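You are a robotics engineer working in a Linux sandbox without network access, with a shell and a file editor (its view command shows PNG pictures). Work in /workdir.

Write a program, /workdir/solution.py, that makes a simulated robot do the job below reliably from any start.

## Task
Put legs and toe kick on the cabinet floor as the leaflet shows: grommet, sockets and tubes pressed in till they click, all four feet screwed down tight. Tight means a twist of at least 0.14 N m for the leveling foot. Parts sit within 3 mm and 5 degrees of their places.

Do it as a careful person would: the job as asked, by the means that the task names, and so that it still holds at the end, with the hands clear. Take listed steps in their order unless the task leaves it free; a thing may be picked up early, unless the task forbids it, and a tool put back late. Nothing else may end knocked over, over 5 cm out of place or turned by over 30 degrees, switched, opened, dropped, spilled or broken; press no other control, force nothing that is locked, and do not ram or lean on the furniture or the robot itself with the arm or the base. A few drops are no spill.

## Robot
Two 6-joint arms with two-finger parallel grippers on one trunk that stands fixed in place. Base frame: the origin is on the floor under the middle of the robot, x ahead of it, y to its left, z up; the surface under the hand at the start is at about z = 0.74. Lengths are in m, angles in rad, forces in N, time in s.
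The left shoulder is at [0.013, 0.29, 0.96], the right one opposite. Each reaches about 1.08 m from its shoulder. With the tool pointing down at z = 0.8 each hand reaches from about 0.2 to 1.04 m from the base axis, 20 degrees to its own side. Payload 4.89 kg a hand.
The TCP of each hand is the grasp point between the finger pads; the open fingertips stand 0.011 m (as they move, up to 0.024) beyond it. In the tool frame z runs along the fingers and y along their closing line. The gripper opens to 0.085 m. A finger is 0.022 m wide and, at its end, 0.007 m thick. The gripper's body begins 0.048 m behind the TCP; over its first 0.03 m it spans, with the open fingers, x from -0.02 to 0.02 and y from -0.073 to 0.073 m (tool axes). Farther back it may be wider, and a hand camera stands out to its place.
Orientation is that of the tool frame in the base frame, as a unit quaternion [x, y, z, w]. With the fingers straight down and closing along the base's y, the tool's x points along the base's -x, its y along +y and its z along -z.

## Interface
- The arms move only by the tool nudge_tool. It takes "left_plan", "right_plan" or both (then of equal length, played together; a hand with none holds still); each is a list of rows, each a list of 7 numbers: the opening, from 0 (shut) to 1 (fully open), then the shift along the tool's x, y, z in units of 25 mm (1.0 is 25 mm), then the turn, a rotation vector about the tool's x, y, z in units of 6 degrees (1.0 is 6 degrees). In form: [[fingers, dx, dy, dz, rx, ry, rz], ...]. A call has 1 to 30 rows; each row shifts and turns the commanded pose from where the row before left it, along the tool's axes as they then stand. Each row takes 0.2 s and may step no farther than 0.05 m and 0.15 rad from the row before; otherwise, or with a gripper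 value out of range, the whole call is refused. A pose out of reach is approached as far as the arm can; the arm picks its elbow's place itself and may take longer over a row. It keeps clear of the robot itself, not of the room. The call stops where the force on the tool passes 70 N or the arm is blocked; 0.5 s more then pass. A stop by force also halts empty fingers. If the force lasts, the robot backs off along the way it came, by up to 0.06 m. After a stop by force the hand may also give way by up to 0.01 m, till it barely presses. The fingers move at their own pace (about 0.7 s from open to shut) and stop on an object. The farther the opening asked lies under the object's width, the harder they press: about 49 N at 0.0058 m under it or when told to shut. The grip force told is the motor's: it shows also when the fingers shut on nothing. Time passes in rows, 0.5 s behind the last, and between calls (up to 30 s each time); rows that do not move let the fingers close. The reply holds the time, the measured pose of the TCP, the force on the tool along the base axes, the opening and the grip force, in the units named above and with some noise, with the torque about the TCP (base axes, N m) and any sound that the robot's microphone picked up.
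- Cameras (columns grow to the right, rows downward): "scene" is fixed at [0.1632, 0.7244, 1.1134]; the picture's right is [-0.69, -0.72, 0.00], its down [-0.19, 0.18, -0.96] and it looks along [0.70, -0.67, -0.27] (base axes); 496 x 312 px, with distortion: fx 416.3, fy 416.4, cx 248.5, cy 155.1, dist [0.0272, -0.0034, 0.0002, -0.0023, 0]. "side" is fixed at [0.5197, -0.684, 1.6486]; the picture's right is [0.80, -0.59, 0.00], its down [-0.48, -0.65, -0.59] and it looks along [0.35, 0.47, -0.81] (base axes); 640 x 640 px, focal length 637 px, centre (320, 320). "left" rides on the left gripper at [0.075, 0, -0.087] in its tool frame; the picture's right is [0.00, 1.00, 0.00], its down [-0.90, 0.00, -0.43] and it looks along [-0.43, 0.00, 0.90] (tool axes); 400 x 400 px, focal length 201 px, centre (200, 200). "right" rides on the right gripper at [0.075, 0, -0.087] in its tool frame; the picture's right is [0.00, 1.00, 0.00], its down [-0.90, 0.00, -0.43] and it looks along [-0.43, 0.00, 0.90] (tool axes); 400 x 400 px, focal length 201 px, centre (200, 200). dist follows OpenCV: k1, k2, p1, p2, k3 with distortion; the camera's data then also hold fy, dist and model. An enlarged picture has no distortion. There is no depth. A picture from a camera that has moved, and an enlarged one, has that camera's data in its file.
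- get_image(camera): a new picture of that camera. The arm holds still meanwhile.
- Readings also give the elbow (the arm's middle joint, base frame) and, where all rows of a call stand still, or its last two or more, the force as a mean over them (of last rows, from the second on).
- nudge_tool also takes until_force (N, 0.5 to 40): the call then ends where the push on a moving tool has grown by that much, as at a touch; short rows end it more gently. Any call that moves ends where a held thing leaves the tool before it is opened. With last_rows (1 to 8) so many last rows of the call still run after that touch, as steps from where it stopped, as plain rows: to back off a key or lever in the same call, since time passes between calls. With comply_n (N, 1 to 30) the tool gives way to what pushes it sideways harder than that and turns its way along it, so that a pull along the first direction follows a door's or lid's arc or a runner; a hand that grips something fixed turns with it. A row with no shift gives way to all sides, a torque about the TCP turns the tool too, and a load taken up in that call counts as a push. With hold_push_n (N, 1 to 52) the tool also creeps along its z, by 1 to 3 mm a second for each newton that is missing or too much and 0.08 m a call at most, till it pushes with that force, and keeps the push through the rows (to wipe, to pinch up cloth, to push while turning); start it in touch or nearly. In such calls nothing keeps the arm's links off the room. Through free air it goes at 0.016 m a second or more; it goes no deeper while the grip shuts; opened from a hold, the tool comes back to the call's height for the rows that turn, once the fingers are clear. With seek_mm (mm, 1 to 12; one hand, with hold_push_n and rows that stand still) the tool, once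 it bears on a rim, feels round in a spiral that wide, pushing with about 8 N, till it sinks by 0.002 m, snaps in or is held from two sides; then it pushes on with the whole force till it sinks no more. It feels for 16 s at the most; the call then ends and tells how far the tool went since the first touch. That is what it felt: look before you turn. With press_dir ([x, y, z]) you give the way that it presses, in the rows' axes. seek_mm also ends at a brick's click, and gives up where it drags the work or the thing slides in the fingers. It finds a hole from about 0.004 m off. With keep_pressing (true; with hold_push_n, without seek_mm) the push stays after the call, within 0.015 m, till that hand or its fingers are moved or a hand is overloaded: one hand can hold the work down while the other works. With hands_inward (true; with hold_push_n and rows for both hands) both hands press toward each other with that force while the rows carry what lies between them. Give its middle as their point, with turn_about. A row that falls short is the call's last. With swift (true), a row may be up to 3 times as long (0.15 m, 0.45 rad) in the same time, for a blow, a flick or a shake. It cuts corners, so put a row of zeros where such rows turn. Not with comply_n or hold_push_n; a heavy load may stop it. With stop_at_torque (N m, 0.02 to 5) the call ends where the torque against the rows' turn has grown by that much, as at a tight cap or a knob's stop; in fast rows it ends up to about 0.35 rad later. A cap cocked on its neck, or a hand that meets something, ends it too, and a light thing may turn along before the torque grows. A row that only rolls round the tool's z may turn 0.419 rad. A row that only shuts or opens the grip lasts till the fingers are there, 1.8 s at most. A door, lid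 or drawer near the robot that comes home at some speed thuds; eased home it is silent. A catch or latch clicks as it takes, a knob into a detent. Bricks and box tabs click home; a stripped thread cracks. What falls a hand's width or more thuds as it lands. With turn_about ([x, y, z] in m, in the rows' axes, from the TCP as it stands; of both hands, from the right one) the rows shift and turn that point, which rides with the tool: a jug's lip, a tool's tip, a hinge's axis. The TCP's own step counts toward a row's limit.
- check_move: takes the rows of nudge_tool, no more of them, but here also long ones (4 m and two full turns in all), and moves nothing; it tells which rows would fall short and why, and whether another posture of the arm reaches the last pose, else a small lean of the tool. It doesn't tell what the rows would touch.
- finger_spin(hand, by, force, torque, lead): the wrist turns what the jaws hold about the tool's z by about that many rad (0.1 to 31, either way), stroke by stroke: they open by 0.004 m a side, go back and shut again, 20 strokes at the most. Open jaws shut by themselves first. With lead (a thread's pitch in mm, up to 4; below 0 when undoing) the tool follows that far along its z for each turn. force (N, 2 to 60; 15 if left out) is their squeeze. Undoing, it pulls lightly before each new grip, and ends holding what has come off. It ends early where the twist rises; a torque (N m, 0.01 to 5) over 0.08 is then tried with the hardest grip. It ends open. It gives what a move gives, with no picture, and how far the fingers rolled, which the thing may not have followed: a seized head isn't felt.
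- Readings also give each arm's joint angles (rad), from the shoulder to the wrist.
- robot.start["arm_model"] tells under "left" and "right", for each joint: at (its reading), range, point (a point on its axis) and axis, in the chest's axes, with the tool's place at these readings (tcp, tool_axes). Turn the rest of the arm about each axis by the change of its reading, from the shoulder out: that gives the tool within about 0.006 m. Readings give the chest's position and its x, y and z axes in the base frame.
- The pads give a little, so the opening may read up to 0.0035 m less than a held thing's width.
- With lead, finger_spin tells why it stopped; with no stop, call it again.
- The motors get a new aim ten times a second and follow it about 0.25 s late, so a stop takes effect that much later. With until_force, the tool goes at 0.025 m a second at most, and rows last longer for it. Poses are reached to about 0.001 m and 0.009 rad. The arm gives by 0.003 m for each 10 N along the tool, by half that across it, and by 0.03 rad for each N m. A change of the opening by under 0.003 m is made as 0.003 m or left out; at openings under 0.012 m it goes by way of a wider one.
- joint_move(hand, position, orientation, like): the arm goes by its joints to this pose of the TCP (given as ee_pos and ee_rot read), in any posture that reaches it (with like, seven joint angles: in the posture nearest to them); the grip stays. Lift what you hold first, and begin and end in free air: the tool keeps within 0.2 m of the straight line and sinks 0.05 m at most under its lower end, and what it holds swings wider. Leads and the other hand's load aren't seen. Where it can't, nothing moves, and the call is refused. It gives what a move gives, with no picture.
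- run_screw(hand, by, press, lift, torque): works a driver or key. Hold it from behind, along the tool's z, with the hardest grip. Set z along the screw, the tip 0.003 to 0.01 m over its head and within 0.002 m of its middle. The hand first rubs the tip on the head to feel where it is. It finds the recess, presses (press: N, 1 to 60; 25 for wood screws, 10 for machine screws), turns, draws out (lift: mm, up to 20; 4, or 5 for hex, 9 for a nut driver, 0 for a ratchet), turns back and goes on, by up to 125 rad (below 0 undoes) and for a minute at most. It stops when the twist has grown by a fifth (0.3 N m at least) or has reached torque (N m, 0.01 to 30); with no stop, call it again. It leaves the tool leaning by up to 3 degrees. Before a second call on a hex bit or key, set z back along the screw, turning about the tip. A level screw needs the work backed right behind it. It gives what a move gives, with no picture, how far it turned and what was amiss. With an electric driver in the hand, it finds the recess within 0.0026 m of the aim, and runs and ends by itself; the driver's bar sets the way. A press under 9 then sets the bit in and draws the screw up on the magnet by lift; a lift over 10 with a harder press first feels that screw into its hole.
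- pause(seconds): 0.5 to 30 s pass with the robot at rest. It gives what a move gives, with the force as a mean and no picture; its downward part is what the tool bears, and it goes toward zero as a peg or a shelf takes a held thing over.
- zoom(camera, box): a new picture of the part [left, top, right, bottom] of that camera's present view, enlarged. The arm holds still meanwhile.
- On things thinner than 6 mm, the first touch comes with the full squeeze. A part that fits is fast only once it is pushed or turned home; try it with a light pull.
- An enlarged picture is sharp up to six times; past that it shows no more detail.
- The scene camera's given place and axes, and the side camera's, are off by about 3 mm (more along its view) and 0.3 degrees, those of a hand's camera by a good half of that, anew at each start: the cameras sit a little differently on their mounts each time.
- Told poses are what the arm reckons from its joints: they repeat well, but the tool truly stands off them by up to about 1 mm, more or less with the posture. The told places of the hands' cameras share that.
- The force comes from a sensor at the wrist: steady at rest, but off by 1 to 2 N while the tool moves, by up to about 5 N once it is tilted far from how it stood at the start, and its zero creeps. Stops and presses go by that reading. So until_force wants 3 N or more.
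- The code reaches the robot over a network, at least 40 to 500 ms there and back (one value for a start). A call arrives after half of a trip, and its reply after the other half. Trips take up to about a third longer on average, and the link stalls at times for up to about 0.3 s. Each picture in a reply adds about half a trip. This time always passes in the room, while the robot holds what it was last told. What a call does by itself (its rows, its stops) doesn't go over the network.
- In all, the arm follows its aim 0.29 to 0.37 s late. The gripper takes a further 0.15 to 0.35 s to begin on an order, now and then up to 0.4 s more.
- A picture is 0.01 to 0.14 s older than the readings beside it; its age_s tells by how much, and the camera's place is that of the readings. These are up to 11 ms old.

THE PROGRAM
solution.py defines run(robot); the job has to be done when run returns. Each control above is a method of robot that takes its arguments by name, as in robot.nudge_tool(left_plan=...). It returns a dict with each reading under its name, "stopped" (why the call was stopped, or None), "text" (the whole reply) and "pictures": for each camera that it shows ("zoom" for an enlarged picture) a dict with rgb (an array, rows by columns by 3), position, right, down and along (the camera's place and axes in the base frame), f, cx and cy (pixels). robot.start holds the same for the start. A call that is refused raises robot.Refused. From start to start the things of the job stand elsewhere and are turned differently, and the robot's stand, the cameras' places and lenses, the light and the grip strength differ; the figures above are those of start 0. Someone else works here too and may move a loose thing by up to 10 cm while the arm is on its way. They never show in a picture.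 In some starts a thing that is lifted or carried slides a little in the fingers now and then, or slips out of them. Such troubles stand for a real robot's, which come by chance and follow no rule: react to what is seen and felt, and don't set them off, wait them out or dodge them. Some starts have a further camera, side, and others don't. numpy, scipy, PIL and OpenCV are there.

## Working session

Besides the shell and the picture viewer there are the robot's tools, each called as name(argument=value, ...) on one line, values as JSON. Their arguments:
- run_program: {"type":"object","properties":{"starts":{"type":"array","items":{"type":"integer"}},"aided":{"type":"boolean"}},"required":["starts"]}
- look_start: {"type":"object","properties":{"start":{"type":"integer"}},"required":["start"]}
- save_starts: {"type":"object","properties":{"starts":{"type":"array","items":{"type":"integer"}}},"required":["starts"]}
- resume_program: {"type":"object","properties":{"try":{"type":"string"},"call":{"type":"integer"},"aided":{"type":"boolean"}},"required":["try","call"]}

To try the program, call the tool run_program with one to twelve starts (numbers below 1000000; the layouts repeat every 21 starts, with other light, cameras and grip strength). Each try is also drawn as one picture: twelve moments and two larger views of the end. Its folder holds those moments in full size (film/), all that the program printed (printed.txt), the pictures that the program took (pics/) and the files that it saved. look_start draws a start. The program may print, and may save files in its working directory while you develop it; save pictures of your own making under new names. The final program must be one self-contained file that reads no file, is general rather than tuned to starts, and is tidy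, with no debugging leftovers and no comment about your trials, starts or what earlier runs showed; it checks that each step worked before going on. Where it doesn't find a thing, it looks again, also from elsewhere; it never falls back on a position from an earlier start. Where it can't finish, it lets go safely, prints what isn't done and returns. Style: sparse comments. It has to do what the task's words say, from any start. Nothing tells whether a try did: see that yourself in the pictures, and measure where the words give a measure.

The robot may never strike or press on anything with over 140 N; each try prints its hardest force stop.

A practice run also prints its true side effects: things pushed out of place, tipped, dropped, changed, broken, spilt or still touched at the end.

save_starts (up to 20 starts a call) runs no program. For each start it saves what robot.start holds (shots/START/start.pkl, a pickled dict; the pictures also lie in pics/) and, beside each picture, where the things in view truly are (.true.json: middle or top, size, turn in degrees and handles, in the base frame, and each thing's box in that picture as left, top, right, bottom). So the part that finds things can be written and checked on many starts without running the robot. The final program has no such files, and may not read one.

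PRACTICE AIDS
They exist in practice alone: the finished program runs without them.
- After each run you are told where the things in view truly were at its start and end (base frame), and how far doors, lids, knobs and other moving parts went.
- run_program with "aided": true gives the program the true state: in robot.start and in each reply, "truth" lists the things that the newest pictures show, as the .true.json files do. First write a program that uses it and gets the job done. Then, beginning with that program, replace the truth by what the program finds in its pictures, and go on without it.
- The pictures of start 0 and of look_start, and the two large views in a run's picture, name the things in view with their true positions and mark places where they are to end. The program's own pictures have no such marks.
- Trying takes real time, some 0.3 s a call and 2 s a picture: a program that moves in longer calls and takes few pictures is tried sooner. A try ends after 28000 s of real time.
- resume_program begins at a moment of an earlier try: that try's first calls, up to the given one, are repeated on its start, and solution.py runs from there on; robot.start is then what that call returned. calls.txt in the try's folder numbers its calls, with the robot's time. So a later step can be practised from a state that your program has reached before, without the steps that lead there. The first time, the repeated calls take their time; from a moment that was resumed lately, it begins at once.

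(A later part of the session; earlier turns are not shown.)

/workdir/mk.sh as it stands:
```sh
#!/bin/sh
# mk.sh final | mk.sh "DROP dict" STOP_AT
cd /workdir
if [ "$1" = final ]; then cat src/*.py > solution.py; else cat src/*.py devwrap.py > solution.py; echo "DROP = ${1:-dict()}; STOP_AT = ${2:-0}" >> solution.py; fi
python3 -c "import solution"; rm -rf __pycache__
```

run_program(starts=[200,201,202,203,204,205,206,207,208,209,210,211])

```text
start 200: the program ran to its end; ended at 1697 s after 737 calls; force stops 0; side effects: none; picture: runs/018_start200/film.png
truly, at the start (base frame, m): toe kick board middle [0.814, 0.332, 0.785], turned 10.0 degrees; pipe grommet middle [0.788, -0.271, 0.751], turned 123.0 degrees; leg socket middle [0.649, -0.192, 0.759], turned -42.0 degrees; leg socket middle [0.752, -0.183, 0.759], turned -96.0 degrees; leg socket middle [0.952, -0.281, 0.759], turned -36.0 degrees; leg socket middle [0.941, -0.193, 0.759], turned -171.0 degrees; leg tube middle [0.766, -0.429, 0.755], turned -158.0 degrees; leg tube middle [0.912, -0.489, 0.755], turned 179.0 degrees; leg tube middle [0.667, -0.4, 0.754], turned -165.0 degrees; leg tube middle [0.675, -0.335, 0.754], turned 86.0 degrees; leveling foot middle [0.65, 0.093, 0.758], turned -118.0 degrees; leveling foot middle [0.726, 0.535, 0.758], turned -90.0 degrees; leveling foot middle [0.651, 0.211, 0.758], turned -87.0 degrees; leveling foot middle [1.079, 0.399, 0.758], turned 18.0 degrees; slotted rest middle [0.819, 0.306, 0.754], turned 10.0 degrees; cabinet floor panel middle [0.825, 0.05, 0.749], turned -90.0 degrees
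truly, at the end (base frame, m): toe kick board middle [0.757, 0.049, 0.795], turned -90.0 degrees; pipe grommet middle [0.835, 0.049, 0.757], turned 142.0 degrees; leg socket middle [0.9, 0.164, 0.766], turned -12.0 degrees; leg socket middle [0.77, 0.165, 0.766], turned -76.0 degrees; leg socket middle [0.9, -0.066, 0.766], turned -26.0 degrees; leg socket middle [0.77, -0.065, 0.766], turned -160.0 degrees; leg tube middle [0.9, 0.164, 0.807], turned -150.0 degrees; leg tube middle [0.77, -0.065, 0.807], turned -50.0 degrees; leg tube middle [0.9, -0.066, 0.807], turned -158.0 degrees; leg tube middle [0.77, 0.165, 0.807], turned 159.0 degrees; leveling foot middle [0.9, -0.066, 0.848], turned -138.0 degrees; leveling foot middle [0.9, 0.164, 0.848], turned -120.0 degrees; leveling foot middle [0.77, 0.165, 0.848], turned -87.0 degrees; leveling foot middle [0.77, -0.065, 0.848], turned 17.0 degrees; slotted rest middle [0.819, 0.306, 0.754], turned 10.0 degrees
Looking again: the tube slipped out of the fingers.

start 201: the program ran to its end; ended at 1695 s after 774 calls; force stops 0; side effects: none; picture: runs/018_start201/film.png
truly, at the start (base frame, m): toe kick board middle [0.783, 0.193, 0.785], turned 4.0 degrees; pipe grommet middle [0.818, -0.543, 0.751], turned 83.0 degrees; leg socket middle [0.638, -0.223, 0.759], turned 86.0 degrees; leg socket middle [0.805, -0.339, 0.759], turned -107.0 degrees; leg socket middle [0.937, -0.449, 0.759], turned -20.0 degrees; leg socket middle [1.073, -0.374, 0.759], turned -73.0 degrees; leg tube middle [0.7, -0.538, 0.755], turned 13.0 degrees; leg tube middle [0.677, -0.323, 0.755], turned 59.0 degrees; leg tube middle [1.054, -0.298, 0.755], turned -9.0 degrees; leg tube middle [0.839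, -0.464, 0.755], turned 158.0 degrees; leveling foot middle [0.651, 0.32, 0.758], turned -34.0 degrees; leveling foot middle [0.839, 0.426, 0.758], turned -62.0 degrees; leveling foot middle [0.87, 0.32, 0.758], turned 45.0 degrees; leveling foot middle [1.043, 0.314, 0.758], turned 145.0 degrees; slotted rest middle [0.784, 0.167, 0.754], turned 4.0 degrees; cabinet floor panel middle [0.825, -0.05, 0.749], turned -90.0 degrees
truly, at the end (base frame, m): toe kick board middle [0.757, -0.051, 0.795], turned -90.0 degrees; pipe grommet middle [0.835, -0.05, 0.757], turned 123.0 degrees; leg socket middle [0.901, 0.065, 0.766], turned 115.0 degrees; leg socket middle [0.771, 0.065, 0.766], turned -78.0 degrees; leg socket middle [0.9, -0.165, 0.766], turned 2.0 degrees; leg socket middle [0.77, -0.165, 0.766], turned -54.0 degrees; leg tube middle [0.901, 0.065, 0.807], turned -161.0 degrees; leg tube middle [0.9, -0.165, 0.807], turned -170.0 degrees; leg tube middle [0.77, -0.165, 0.807], turned -5.0 degrees; leg tube middle [0.771, 0.065, 0.807], turned -60.0 degrees; leveling foot middle [0.9, -0.165, 0.848], turned -64.0 degrees; leveling foot middle [0.901, 0.065, 0.848], turned -83.0 degrees; leveling foot middle [0.771, 0.065, 0.848], turned 25.0 degrees; leveling foot middle [0.77, -0.165, 0.848], turned 115.0 degrees
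Looking again: the tube slipped out of the fingers.

start 202: the program ran to its end; ended at 1751 s after 788 calls; force stops 0; side effects: none; picture: runs/018_start202/film.png
truly, at the start (base frame, m): toe kick board middle [0.781, 0.199, 0.785], turned 4.0 degrees; pipe grommet middle [0.835, -0.386, 0.751], turned 168.0 degrees; leg socket middle [0.64, -0.447, 0.759], turned -13.0 degrees; leg socket middle [0.665, -0.264, 0.759], turned 175.0 degrees; leg socket middle [0.859, -0.285, 0.759], turned 130.0 degrees; leg socket middle [1.016, -0.238, 0.759], turned 84.0 degrees; leg tube middle [0.736, -0.512, 0.755], turned 126.0 degrees; leg tube middle [0.921, -0.472, 0.755], turned -35.0 degrees; leg tube middle [0.616, -0.324, 0.755], turned -174.0 degrees; leg tube middle [0.944, -0.366, 0.755], turned 10.0 degrees; leveling foot middle [0.94, 0.381, 0.758], turned 23.0 degrees; leveling foot middle [0.855, 0.319, 0.758], turned -75.0 degrees; leveling foot middle [0.842, 0.445, 0.758], turned -61.0 degrees; leveling foot middle [1.004, 0.26, 0.758], turned 31.0 degrees; slotted rest middle [0.783, 0.173, 0.754], turned 4.0 degrees; cabinet floor panel middle [0.825, -0.05, 0.749], turned -90.0 degrees
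truly, at the end (base frame, m): toe kick board middle [0.757, -0.05, 0.795], turned -90.0 degrees; pipe grommet middle [0.835, -0.05, 0.757], turned -157.0 degrees; leg socket middle [0.77, 0.065, 0.766], turned 35.0 degrees; leg socket middle [0.9, 0.065, 0.766], turned -116.0 degrees; leg socket middle [0.9, -0.165, 0.766], turned 141.0 degrees; leg socket middle [0.77, -0.165, 0.766], turned 84.0 degrees; leg tube middle [0.9, -0.165, 0.807], turned -81.0 degrees; leg tube middle [0.77, -0.165, 0.807], turned -160.0 degrees; leg tube middle [0.9, 0.065, 0.807], turned 170.0 degrees; leg tube middle [0.77, 0.065, 0.807], turned -139.0 degrees; leveling foot middle [0.77, -0.165, 0.848], turned -17.0 degrees; leveling foot middle [0.77, 0.065, 0.848], turned -95.0 degrees; leveling foot middle [0.9, 0.065, 0.848], turned -82.0 degrees; leveling foot middle [0.9, -0.165, 0.848], turned 1.0 degrees

start 203: the program ran to its end; ended at 1632 s after 773 calls; force stops 0; side effects: none; picture: runs/018_start203/film.png
truly, at the start (base frame, m): toe kick board middle [0.798, 0.194, 0.785], turned 4.0 degrees; pipe grommet middle [0.777, -0.516, 0.751], turned 100.0 degrees; leg socket middle [0.915, -0.315, 0.759], turned 99.0 degrees; leg socket middle [0.691, -0.286, 0.759], turned 84.0 degrees; leg socket middle [0.648, -0.153, 0.759], turned -103.0 degrees; leg socket middle [1.01, -0.284, 0.759], turned 68.0 degrees; leg tube middle [0.803, -0.285, 0.755], turned -8.0 degrees; leg tube middle [0.639, -0.357, 0.755], turned -171.0 degrees; leg tube middle [0.956, -0.409, 0.755], turned -87.0 degrees; leg tube middle [0.74, -0.418, 0.755], turned -79.0 degrees; leveling foot middle [0.631, 0.317, 0.758], turned -65.0 degrees; leveling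 foot middle [0.826, 0.306, 0.758], turned -172.0 degrees; leveling foot middle [0.73, 0.422, 0.758], turned -79.0 degrees; leveling foot middle [0.988, 0.392, 0.758], turned -127.0 degrees; slotted rest middle [0.8, 0.168, 0.754], turned 4.0 degrees; cabinet floor panel middle [0.825, -0.05, 0.749], turned -90.0 degrees
truly, at the end (base frame, m): toe kick board middle [0.757, -0.051, 0.795], turned -90.0 degrees; pipe grommet middle [0.835, -0.05, 0.757], turned 132.0 degrees; leg socket middle [0.9, -0.166, 0.766], turned 109.0 degrees; leg socket middle [0.771, 0.065, 0.766], turned 93.0 degrees; leg socket middle [0.901, 0.064, 0.766], turned -83.0 degrees; leg socket middle [0.77, -0.165, 0.766], turned 79.0 degrees; leg tube middle [0.77, -0.165, 0.807], turned 179.0 degrees; leg tube middle [0.9, -0.166, 0.807], turned -80.0 degrees; leg tube middle [0.771, 0.065, 0.807], turned -157.0 degrees; leg tube middle [0.901, 0.064, 0.807], turned -160.0 degrees; leveling foot middle [0.9, -0.166, 0.848], turned -104.0 degrees; leveling foot middle [0.901, 0.064, 0.848], turned 178.0 degrees; leveling foot middle [0.771, 0.065, 0.848], turned -109.0 degrees; leveling foot middle [0.77, -0.165, 0.848], turned -167.0 degrees

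start 204: the program ran to its end; ended at 1626 s after 767 calls; force stops 0; side effects: none; picture: runs/018_start204/film.png
truly, at the start (base frame, m): toe kick board middle [0.791, 0.3, 0.785], turned 6.0 degrees; pipe grommet middle [0.669, -0.503, 0.751], turned 79.0 degrees; leg socket middle [0.826, -0.411, 0.759], turned -65.0 degrees; leg socket middle [0.64, -0.405, 0.759], turned 176.0 degrees; leg socket middle [0.826, -0.274, 0.759], turned -162.0 degrees; leg socket middle [1.062, -0.292, 0.759], turned 170.0 degrees; leg tube middle [0.725, -0.301, 0.755], turned -110.0 degrees; leg tube middle [0.661, 0.037, 0.755], turned 123.0 degrees; leg tube middle [1.0, -0.128, 0.755], turned 76.0 degrees; leg tube middle [0.95, -0.363, 0.755], turned -148.0 degrees; leveling foot middle [0.743, 0.544, 0.758], turned 70.0 degrees; leveling foot middle [0.797, 0.456, 0.758], turned 119.0 degrees; leveling foot middle [1.049, 0.388, 0.758], turned -132.0 degrees; leveling foot middle [0.964, 0.493, 0.758], turned 39.0 degrees; slotted rest middle [0.794, 0.274, 0.754], turned 6.0 degrees; cabinet floor panel middle [0.825, 0.0, 0.749], turned -90.0 degrees
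truly, at the end (base frame, m): toe kick board middle [0.757, -0.002, 0.795], turned -90.0 degrees; pipe grommet middle [0.835, -0.001, 0.757], turned 119.0 degrees; leg socket middle [0.9, 0.114, 0.766], turned -35.0 degrees; leg socket middle [0.77, 0.115, 0.766], turned -144.0 degrees; leg socket middle [0.899, -0.116, 0.766], turned -152.0 degrees; leg socket middle [0.769, -0.115, 0.766], turned 169.0 degrees; leg tube middle [0.77, 0.115, 0.807], turned -151.0 degrees; leg tube middle [0.9, 0.114, 0.807], turned -162.0 degrees; leg tube middle [0.769, -0.115, 0.807], turned -178.0 degrees; leg tube middle [0.899, -0.116, 0.807], turned -86.0 degrees; leveling foot middle [0.9, 0.114, 0.848], turned 40.0 degrees; leveling foot middle [0.77, 0.115, 0.848], turned 99.0 degrees; leveling foot middle [0.769, -0.115, 0.848], turned -164.0 degrees; leveling foot middle [0.899, -0.116, 0.848], turned -1.0 degrees; slotted rest middle [0.794, 0.274, 0.754], turned 6.0 degrees
Trying again: the fingers did not close on the foot.

start 205: the program ran to its end; ended at 1621 s after 735 calls; force stops 0; side effects: none; picture: runs/018_start205/film.png
truly, at the start (base frame, m): toe kick board middle [0.835, 0.255, 0.785], turned 10.0 degrees; pipe grommet middle [0.679, -0.215, 0.751], turned 30.0 degrees; leg socket middle [0.859, -0.342, 0.759], turned -63.0 degrees; leg socket middle [0.651, -0.128, 0.759], turned 154.0 degrees; leg socket middle [0.644, 0.048, 0.759], turned -106.0 degrees; leg socket middle [0.975, -0.217, 0.759], turned 127.0 degrees; leg tube middle [0.636, -0.397, 0.755], turned 7.0 degrees; leg tube middle [0.941, -0.454, 0.755], turned -77.0 degrees; leg tube middle [0.811, -0.456, 0.755], turned 36.0 degrees; leg tube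 middle [0.989, -0.104, 0.755], turned -108.0 degrees; leveling foot middle [0.839, 0.454, 0.758], turned -46.0 degrees; leveling foot middle [0.666, 0.479, 0.758], turned -124.0 degrees; leveling foot middle [0.742, 0.388, 0.758], turned 26.0 degrees; leveling foot middle [1.02, 0.456, 0.758], turned 168.0 degrees; slotted rest middle [0.839, 0.229, 0.754], turned 10.0 degrees; cabinet floor panel middle [0.825, 0.0, 0.749], turned -90.0 degrees
truly, at the end (base frame, m): toe kick board middle [0.757, -0.002, 0.795], turned -90.0 degrees; pipe grommet middle [0.835, -0.001, 0.757], turned 9.0 degrees; leg socket middle [0.9, -0.116, 0.766], turned -53.0 degrees; leg socket middle [0.77, 0.114, 0.766], turned 164.0 degrees; leg socket middle [0.9, 0.114, 0.766], turned -96.0 degrees; leg socket middle [0.77, -0.116, 0.766], turned 165.0 degrees; leg tube middle [0.9, 0.114, 0.807], turned -159.0 degrees; leg tube middle [0.77, -0.116, 0.807], turned -159.0 degrees; leg tube middle [0.77, 0.114, 0.807], turned -142.0 degrees; leg tube middle [0.9, -0.116, 0.807], turned -155.0 degrees; leveling foot middle [0.77, -0.116, 0.848], turned -86.0 degrees; leveling foot middle [0.77, 0.114, 0.848], turned -153.0 degrees; leveling foot middle [0.9, 0.114, 0.848], turned 6.0 degrees; leveling foot middle [0.9, -0.116, 0.848], turned 128.0 degrees

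start 206: the program ran to its end; ended at 1597 s after 752 calls; force stops 0; side effects: none; picture: runs/018_start206/film.png
truly, at the start (base frame, m): toe kick board middle [0.825, 0.208, 0.785], turned 16.0 degrees; pipe grommet middle [0.994, -0.37, 0.751], turned -38.0 degrees; leg socket middle [0.728, -0.397, 0.759], turned 3.0 degrees; leg socket middle [0.866, -0.352, 0.759], turned -16.0 degrees; leg socket middle [0.8, -0.476, 0.759], turned 72.0 degrees; leg socket middle [0.698, -0.498, 0.759], turned 124.0 degrees; leg tube middle [0.656, -0.381, 0.755], turned -87.0 degrees; leg tube middle [0.771, -0.307, 0.755], turned 161.0 degrees; leg tube middle [0.899, -0.463, 0.755], turned -92.0 degrees; leg tube middle [0.661, -0.298, 0.755], turned 12.0 degrees; leveling foot middle [0.647, 0.415, 0.758], turned 4.0 degrees; leveling foot middle [1.058, 0.305, 0.758], turned 46.0 degrees; leveling foot middle [0.766, 0.355, 0.758], turned 136.0 degrees; leveling foot middle [0.891, 0.428, 0.758], turned 118.0 degrees; slotted rest middle [0.832, 0.183, 0.754], turned 16.0 degrees; cabinet floor panel middle [0.825, -0.05, 0.749], turned -90.0 degrees
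truly, at the end (base frame, m): toe kick board middle [0.757, -0.049, 0.795], turned -90.0 degrees; pipe grommet middle [0.835, -0.05, 0.757], turned -14.0 degrees; leg socket middle [0.9, 0.065, 0.766], turned 33.0 degrees; leg socket middle [0.77, 0.065, 0.766], turned 15.0 degrees; leg socket middle [0.77, -0.165, 0.766], turned 92.0 degrees; leg socket middle [0.9, -0.165, 0.766], turned 154.0 degrees; leg tube middle [0.9, -0.165, 0.807], turned -170.0 degrees; leg tube middle [0.9, 0.065, 0.807], turned -100.0 degrees; leg tube middle [0.77, -0.165, 0.807], turned -170.0 degrees; leg tube middle [0.77, 0.065, 0.807], turned -145.0 degrees; leveling foot middle [0.9, -0.165, 0.848], turned -36.0 degrees; leveling foot middle [0.77, -0.165, 0.848], turned 15.0 degrees; leveling foot middle [0.77, 0.065, 0.848], turned 107.0 degrees; leveling foot middle [0.9, 0.065, 0.848], turned 98.0 degrees

start 207: the program ran to its end; ended at 1533 s after 726 calls; force stops 0; side effects: none; picture: runs/018_start207/film.png
truly, at the start (base frame, m): toe kick board middle [0.81, 0.287, 0.785], turned 2.0 degrees; pipe grommet middle [0.662, -0.289, 0.751], turned 96.0 degrees; leg socket middle [0.632, -0.204, 0.759], turned -169.0 degrees; leg socket middle [0.841, -0.186, 0.759], turned 40.0 degrees; leg socket middle [0.743, -0.278, 0.759], turned 16.0 degrees; leg socket middle [1.019, -0.259, 0.759], turned -95.0 degrees; leg tube middle [0.75, -0.38, 0.755], turned 163.0 degrees; leg tube middle [0.952, -0.401, 0.755], turned -176.0 degrees; leg tube middle [0.874, -0.314, 0.755], turned -173.0 degrees; leg tube middle [0.978, -0.167, 0.755], turned 162.0 degrees; leveling foot middle [0.65, 0.2, 0.758], turned -103.0 degrees; leveling foot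 middle [0.732, 0.393, 0.758], turned 79.0 degrees; leveling foot middle [0.822, 0.431, 0.758], turned 13.0 degrees; leveling foot middle [0.902, 0.445, 0.758], turned 11.0 degrees; slotted rest middle [0.811, 0.261, 0.754], turned 2.0 degrees
truly, at the end (base frame, m): toe kick board middle [0.756, 0.048, 0.795], turned -90.0 degrees; pipe grommet middle [0.835, 0.05, 0.757], turned 116.0 degrees; leg socket middle [0.899, 0.165, 0.766], turned -139.0 degrees; leg socket middle [0.769, 0.165, 0.766], turned 60.0 degrees; leg socket middle [0.9, -0.065, 0.766], turned 25.0 degrees; leg socket middle [0.77, -0.065, 0.766], turned -86.0 degrees; leg tube middle [0.899, 0.165, 0.807], turned -120.0 degrees; leg tube middle [0.769, 0.165, 0.807], turned -70.0 degrees; leg tube middle [0.9, -0.065, 0.807], turned -90.0 degrees; leg tube middle [0.77, -0.065, 0.807], turned -53.0 degrees; leveling foot middle [0.9, -0.065, 0.848], turned -93.0 degrees; leveling foot middle [0.899, 0.165, 0.848], turned 59.0 degrees; leveling foot middle [0.77, -0.065, 0.848], turned -28.0 degrees; leveling foot middle [0.769, 0.165, 0.848], turned -9.0 degrees; slotted rest middle [0.811, 0.261, 0.754], turned 2.0 degrees

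start 208: the program ran to its end; ended at 1703 s after 774 calls; force stops 0; side effects: none; picture: runs/018_start208/film.png
truly, at the start (base frame, m): toe kick board middle [0.804, 0.203, 0.785], turned 1.0 degrees; pipe grommet middle [0.676, -0.514, 0.751], turned 138.0 degrees; leg socket middle [0.98, -0.405, 0.759], turned 64.0 degrees; leg socket middle [0.683, -0.3, 0.759], turned -54.0 degrees; leg socket middle [0.632, -0.091, 0.759], turned -155.0 degrees; leg socket middle [0.836, -0.562, 0.759], turned 15.0 degrees; leg tube middle [0.738, -0.422, 0.755], turned -30.0 degrees; leg tube middle [0.812, -0.289, 0.755], turned 41.0 degrees; leg tube middle [0.838, -0.406, 0.755], turned 91.0 degrees; leg tube middle [0.941, -0.303, 0.755], turned 20.0 degrees; leveling foot middle [0.949, 0.42, 0.758], turned -85.0 degrees; leveling foot middle [0.688, 0.297, 0.758], turned -4.0 degrees; leveling foot middle [0.787, 0.313, 0.758], turned 13.0 degrees; leveling foot middle [1.019, 0.313, 0.758], turned -108.0 degrees; slotted rest middle [0.804, 0.177, 0.754], turned 1.0 degrees; cabinet floor panel middle [0.825, -0.05, 0.749], turned -90.0 degrees
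truly, at the end (base frame, m): toe kick board middle [0.757, -0.05, 0.795], turned -90.0 degrees; pipe grommet middle [0.835, -0.051, 0.757], turned 177.0 degrees; leg socket middle [0.771, -0.166, 0.766], turned 83.0 degrees; leg socket middle [0.77, 0.064, 0.766], turned -24.0 degrees; leg socket middle [0.9, 0.064, 0.766], turned -134.0 degrees; leg socket middle [0.901, -0.166, 0.766], turned 46.0 degrees; leg tube middle [0.9, 0.064, 0.807], turned -156.0 degrees; leg tube middle [0.77, 0.064, 0.807], turned -160.0 degrees; leg tube middle [0.901, -0.166, 0.807], turned -170.0 degrees; leg tube middle [0.771, -0.166, 0.807], turned -157.0 degrees; leveling foot middle [0.901, -0.166, 0.848], turned -128.0 degrees; leveling foot middle [0.9, 0.064, 0.848], turned -13.0 degrees; leveling foot middle [0.77, 0.064, 0.848], turned -7.0 degrees; leveling foot middle [0.771, -0.166, 0.848], turned -137.0 degrees
Looking again: the toe kick slipped out of the fingers.

start 209: the program ran to its end; ended at 1642 s after 771 calls; force stops 0; side effects: none; picture: runs/018_start209/film.png
truly, at the start (base frame, m): toe kick board middle [0.801, 0.294, 0.785], turned -3.0 degrees; pipe grommet middle [0.996, -0.155, 0.751], turned 22.0 degrees; leg socket middle [0.649, -0.18, 0.759], turned 5.0 degrees; leg socket middle [0.767, -0.356, 0.759], turned -26.0 degrees; leg socket middle [0.653, -0.103, 0.759], turned -178.0 degrees; leg socket middle [1.072, -0.259, 0.759], turned -63.0 degrees; leg tube middle [0.775, -0.506, 0.755], turned -47.0 degrees; leg tube middle [0.785, -0.207, 0.755], turned 146.0 degrees; leg tube middle [0.892, -0.226, 0.755], turned -94.0 degrees; leg tube middle [0.972, -0.366, 0.755], turned -172.0 degrees; leveling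 foot middle [0.69, 0.384, 0.758], turned 178.0 degrees; leveling foot middle [0.965, 0.429, 0.758], turned -120.0 degrees; leveling foot middle [0.768, 0.492, 0.758], turned 136.0 degrees; leveling foot middle [0.986, 0.549, 0.758], turned -111.0 degrees; slotted rest middle [0.799, 0.267, 0.754], turned -3.0 degrees; cabinet floor panel middle [0.826, 0.05, 0.749], turned -90.0 degrees
truly, at the end (base frame, m): toe kick board middle [0.758, 0.049, 0.795], turned -90.0 degrees; pipe grommet middle [0.836, 0.05, 0.757], turned 43.0 degrees; leg socket middle [0.901, -0.065, 0.766], turned 8.0 degrees; leg socket middle [0.77, 0.165, 0.766], turned 3.0 degrees; leg socket middle [0.9, 0.165, 0.766], turned -167.0 degrees; leg socket middle [0.771, -0.065, 0.766], turned -62.0 degrees; leg tube middle [0.9, 0.165, 0.807], turned -150.0 degrees; leg tube middle [0.771, -0.065, 0.807], turned 60.0 degrees; leg tube middle [0.901, -0.065, 0.807], turned -170.0 degrees; leg tube middle [0.77, 0.165, 0.807], turned -68.0 degrees; leveling foot middle [0.9, 0.165, 0.848], turned 158.0 degrees; leveling foot middle [0.901, -0.065, 0.848], turned -159.0 degrees; leveling foot middle [0.77, 0.165, 0.848], turned 106.0 degrees; leveling foot middle [0.771, -0.065, 0.848], turned -150.0 degrees; slotted rest middle [0.799, 0.268, 0.754], turned -3.0 degrees

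start 210: the program ran to its end; ended at 1842 s after 808 calls; force stops 0; side effects: none; picture: runs/018_start210/film.png
truly, at the start (base frame, m): toe kick board middle [0.805, 0.221, 0.785], turned 0.0 degrees; pipe grommet middle [0.695, -0.471, 0.751], turned 176.0 degrees; leg socket middle [0.644, -0.297, 0.759], turned -22.0 degrees; leg socket middle [1.062, -0.386, 0.759], turned 106.0 degrees; leg socket middle [0.802, -0.317, 0.759], turned 146.0 degrees; leg socket middle [0.811, -0.46, 0.759], turned 140.0 degrees; leg tube middle [1.019, -0.507, 0.755], turned 105.0 degrees; leg tube middle [0.717, -0.356, 0.755], turned -83.0 degrees; leg tube middle [0.911, -0.456, 0.755], turned -147.0 degrees; leg tube middle [0.912, -0.318, 0.755], turned 87.0 degrees; leveling foot middle [0.875, 0.453, 0.758], turned -41.0 degrees; leveling foot middle [0.652, 0.103, 0.758], turned -12.0 degrees; leveling foot middle [0.846, 0.313, 0.758], turned 47.0 degrees; leveling foot middle [0.746, 0.402, 0.758], turned -103.0 degrees; slotted rest middle [0.805, 0.195, 0.754], turned 0.0 degrees
truly, at the end (base frame, m): toe kick board middle [0.755, -0.05, 0.795], turned -90.0 degrees; pipe grommet middle [0.835, -0.05, 0.757], turned -136.0 degrees; leg socket middle [0.9, 0.065, 0.766], turned 6.0 degrees; leg socket middle [0.77, -0.165, 0.766], turned 116.0 degrees; leg socket middle [0.9, -0.165, 0.766], turned 155.0 degrees; leg socket middle [0.77, 0.065, 0.766], turned 180.0 degrees; leg tube middle [0.77, 0.065, 0.807], turned -140.0 degrees; leg tube middle [0.9, 0.065, 0.807], turned -167.0 degrees; leg tube middle [0.9, -0.165, 0.807], turned -170.0 degrees; leg tube middle [0.77, -0.165, 0.807], turned -61.0 degrees; leveling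 foot middle [0.77, 0.065, 0.848], turned -71.0 degrees; leveling foot middle [0.9, 0.065, 0.848], turned -12.0 degrees; leveling foot middle [0.77, -0.165, 0.848], turned 17.0 degrees; leveling foot middle [0.9, -0.165, 0.848], turned -143.0 degrees
Looking again: the grommet slipped out of the fingers.

start 211: the program ran to its end; ended at 1565 s after 706 calls; force stops 0; side effects: none; picture: runs/018_start211/film.png
truly, at the start (base frame, m): toe kick board middle [0.877, 0.244, 0.785], turned -1.0 degrees; pipe grommet middle [0.831, -0.573, 0.751], turned -158.0 degrees; leg socket middle [0.744, -0.551, 0.759], turned -119.0 degrees; leg socket middle [0.656, -0.05, 0.759], turned 178.0 degrees; leg socket middle [0.842, -0.285, 0.759], turned 44.0 degrees; leg socket middle [1.031, -0.433, 0.759], turned -85.0 degrees; leg tube middle [0.713, -0.284, 0.755], turned 20.0 degrees; leg tube middle [0.906, -0.459, 0.755], turned -70.0 degrees; leg tube middle [0.68, -0.423, 0.755], turned 175.0 degrees; leg tube middle [0.798, -0.395, 0.755], turned -139.0 degrees; leveling foot middle [0.656, 0.071, 0.758], turned 11.0 degrees; leveling foot middle [0.674, 0.438, 0.758], turned -55.0 degrees; leveling foot middle [0.893, 0.34, 0.758], turned -142.0 degrees; leveling foot middle [0.665, 0.277, 0.758], turned 89.0 degrees; slotted rest middle [0.876, 0.217, 0.754], turned -1.0 degrees; cabinet floor panel middle [0.825, -0.05, 0.749], turned -90.0 degrees
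truly, at the end (base frame, m): toe kick board middle [0.757, -0.05, 0.795], turned -90.0 degrees; pipe grommet middle [0.835, -0.051, 0.757], turned -119.0 degrees; leg socket middle [0.9, 0.064, 0.766], turned -79.0 degrees; leg socket middle [0.77, 0.064, 0.766], turned -172.0 degrees; leg socket middle [0.9, -0.166, 0.766], turned 53.0 degrees; leg socket middle [0.77, -0.166, 0.766], turned -64.0 degrees; leg tube middle [0.77, 0.064, 0.807], turned -158.0 degrees; leg tube middle [0.77, -0.166, 0.807], turned -177.0 degrees; leg tube middle [0.9, -0.166, 0.807], turned -80.0 degrees; leg tube middle [0.9, 0.064, 0.807], turned -160.0 degrees; leveling foot middle [0.9, -0.166, 0.848], turned -9.0 degrees; leveling foot middle [0.77, -0.166, 0.848], turned -94.0 degrees; leveling foot middle [0.77, 0.064, 0.848], turned -162.0 degrees; leveling foot middle [0.9, 0.064, 0.848], turned 79.0 degrees
```

View /workdir/runs/018_start204/film.png

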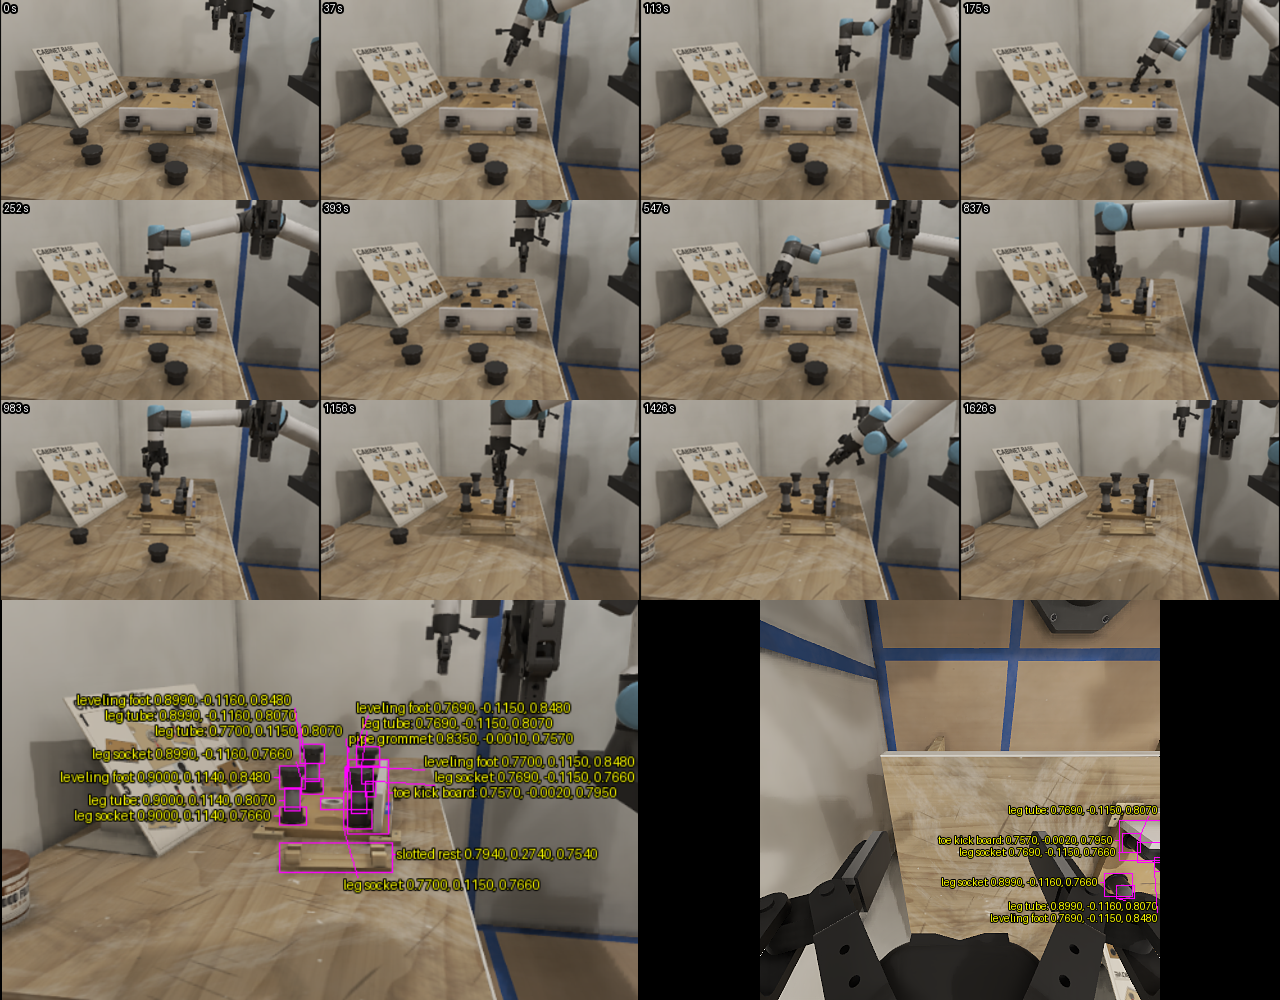

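```bash
cd /workdir; ls runs/018_start204 runs/018_start204/film | head -40; for s in 200 201 204 208 210; do echo $s; cat runs/018_start$s/printed.txt | tail -3 | cut -c1-200; done; sed -n 1,5p runs/018_start204/calls.txt | cut -c1-200
```

```text
runs/018_start204:
calls.txt
film
film.png
pics
printed.txt
solution.py

runs/018_start204/film:
00_0s.png
01_37s.png
02_113s.png
03_175s.png
04_252s.png
05_393s.png
06_547s.png
07_837s.png
08_983s.png
09_1156s.png
10_1426s.png
11_1626s.png
200
Looking again: the tube slipped out of the fingers.
201
Looking again: the tube slipped out of the fingers.
204
Trying again: the fingers did not close on the foot.
208
Looking again: the toe kick slipped out of the fingers.
210
Looking again: the grommet slipped out of the fingers.
1 2.1 s nudge_tool
2 4.2 s nudge_tool
3 5.4 s pause
4 5.5 s zoom
5 7.5 s nudge_tool
```

```bash
cd /workdir && cp solution.py old/final_018.py && ./mk.sh && tail -3 solution.py | cut -c1-100; grep -n '^DROP\|^STOP_AT' solution.py
```

```text
    print('left to do', len(DEV['job'].to_do), 'time', DEV['t'], 'cpu', round(time.process_time()))
    pickle.dump(dict(log=DEV['log'], model=robot.start['arm_model'], chest=robot.start['chest positi
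DROP = dict(); STOP_AT = 0
2106:DROP = dict(); STOP_AT = 0
```

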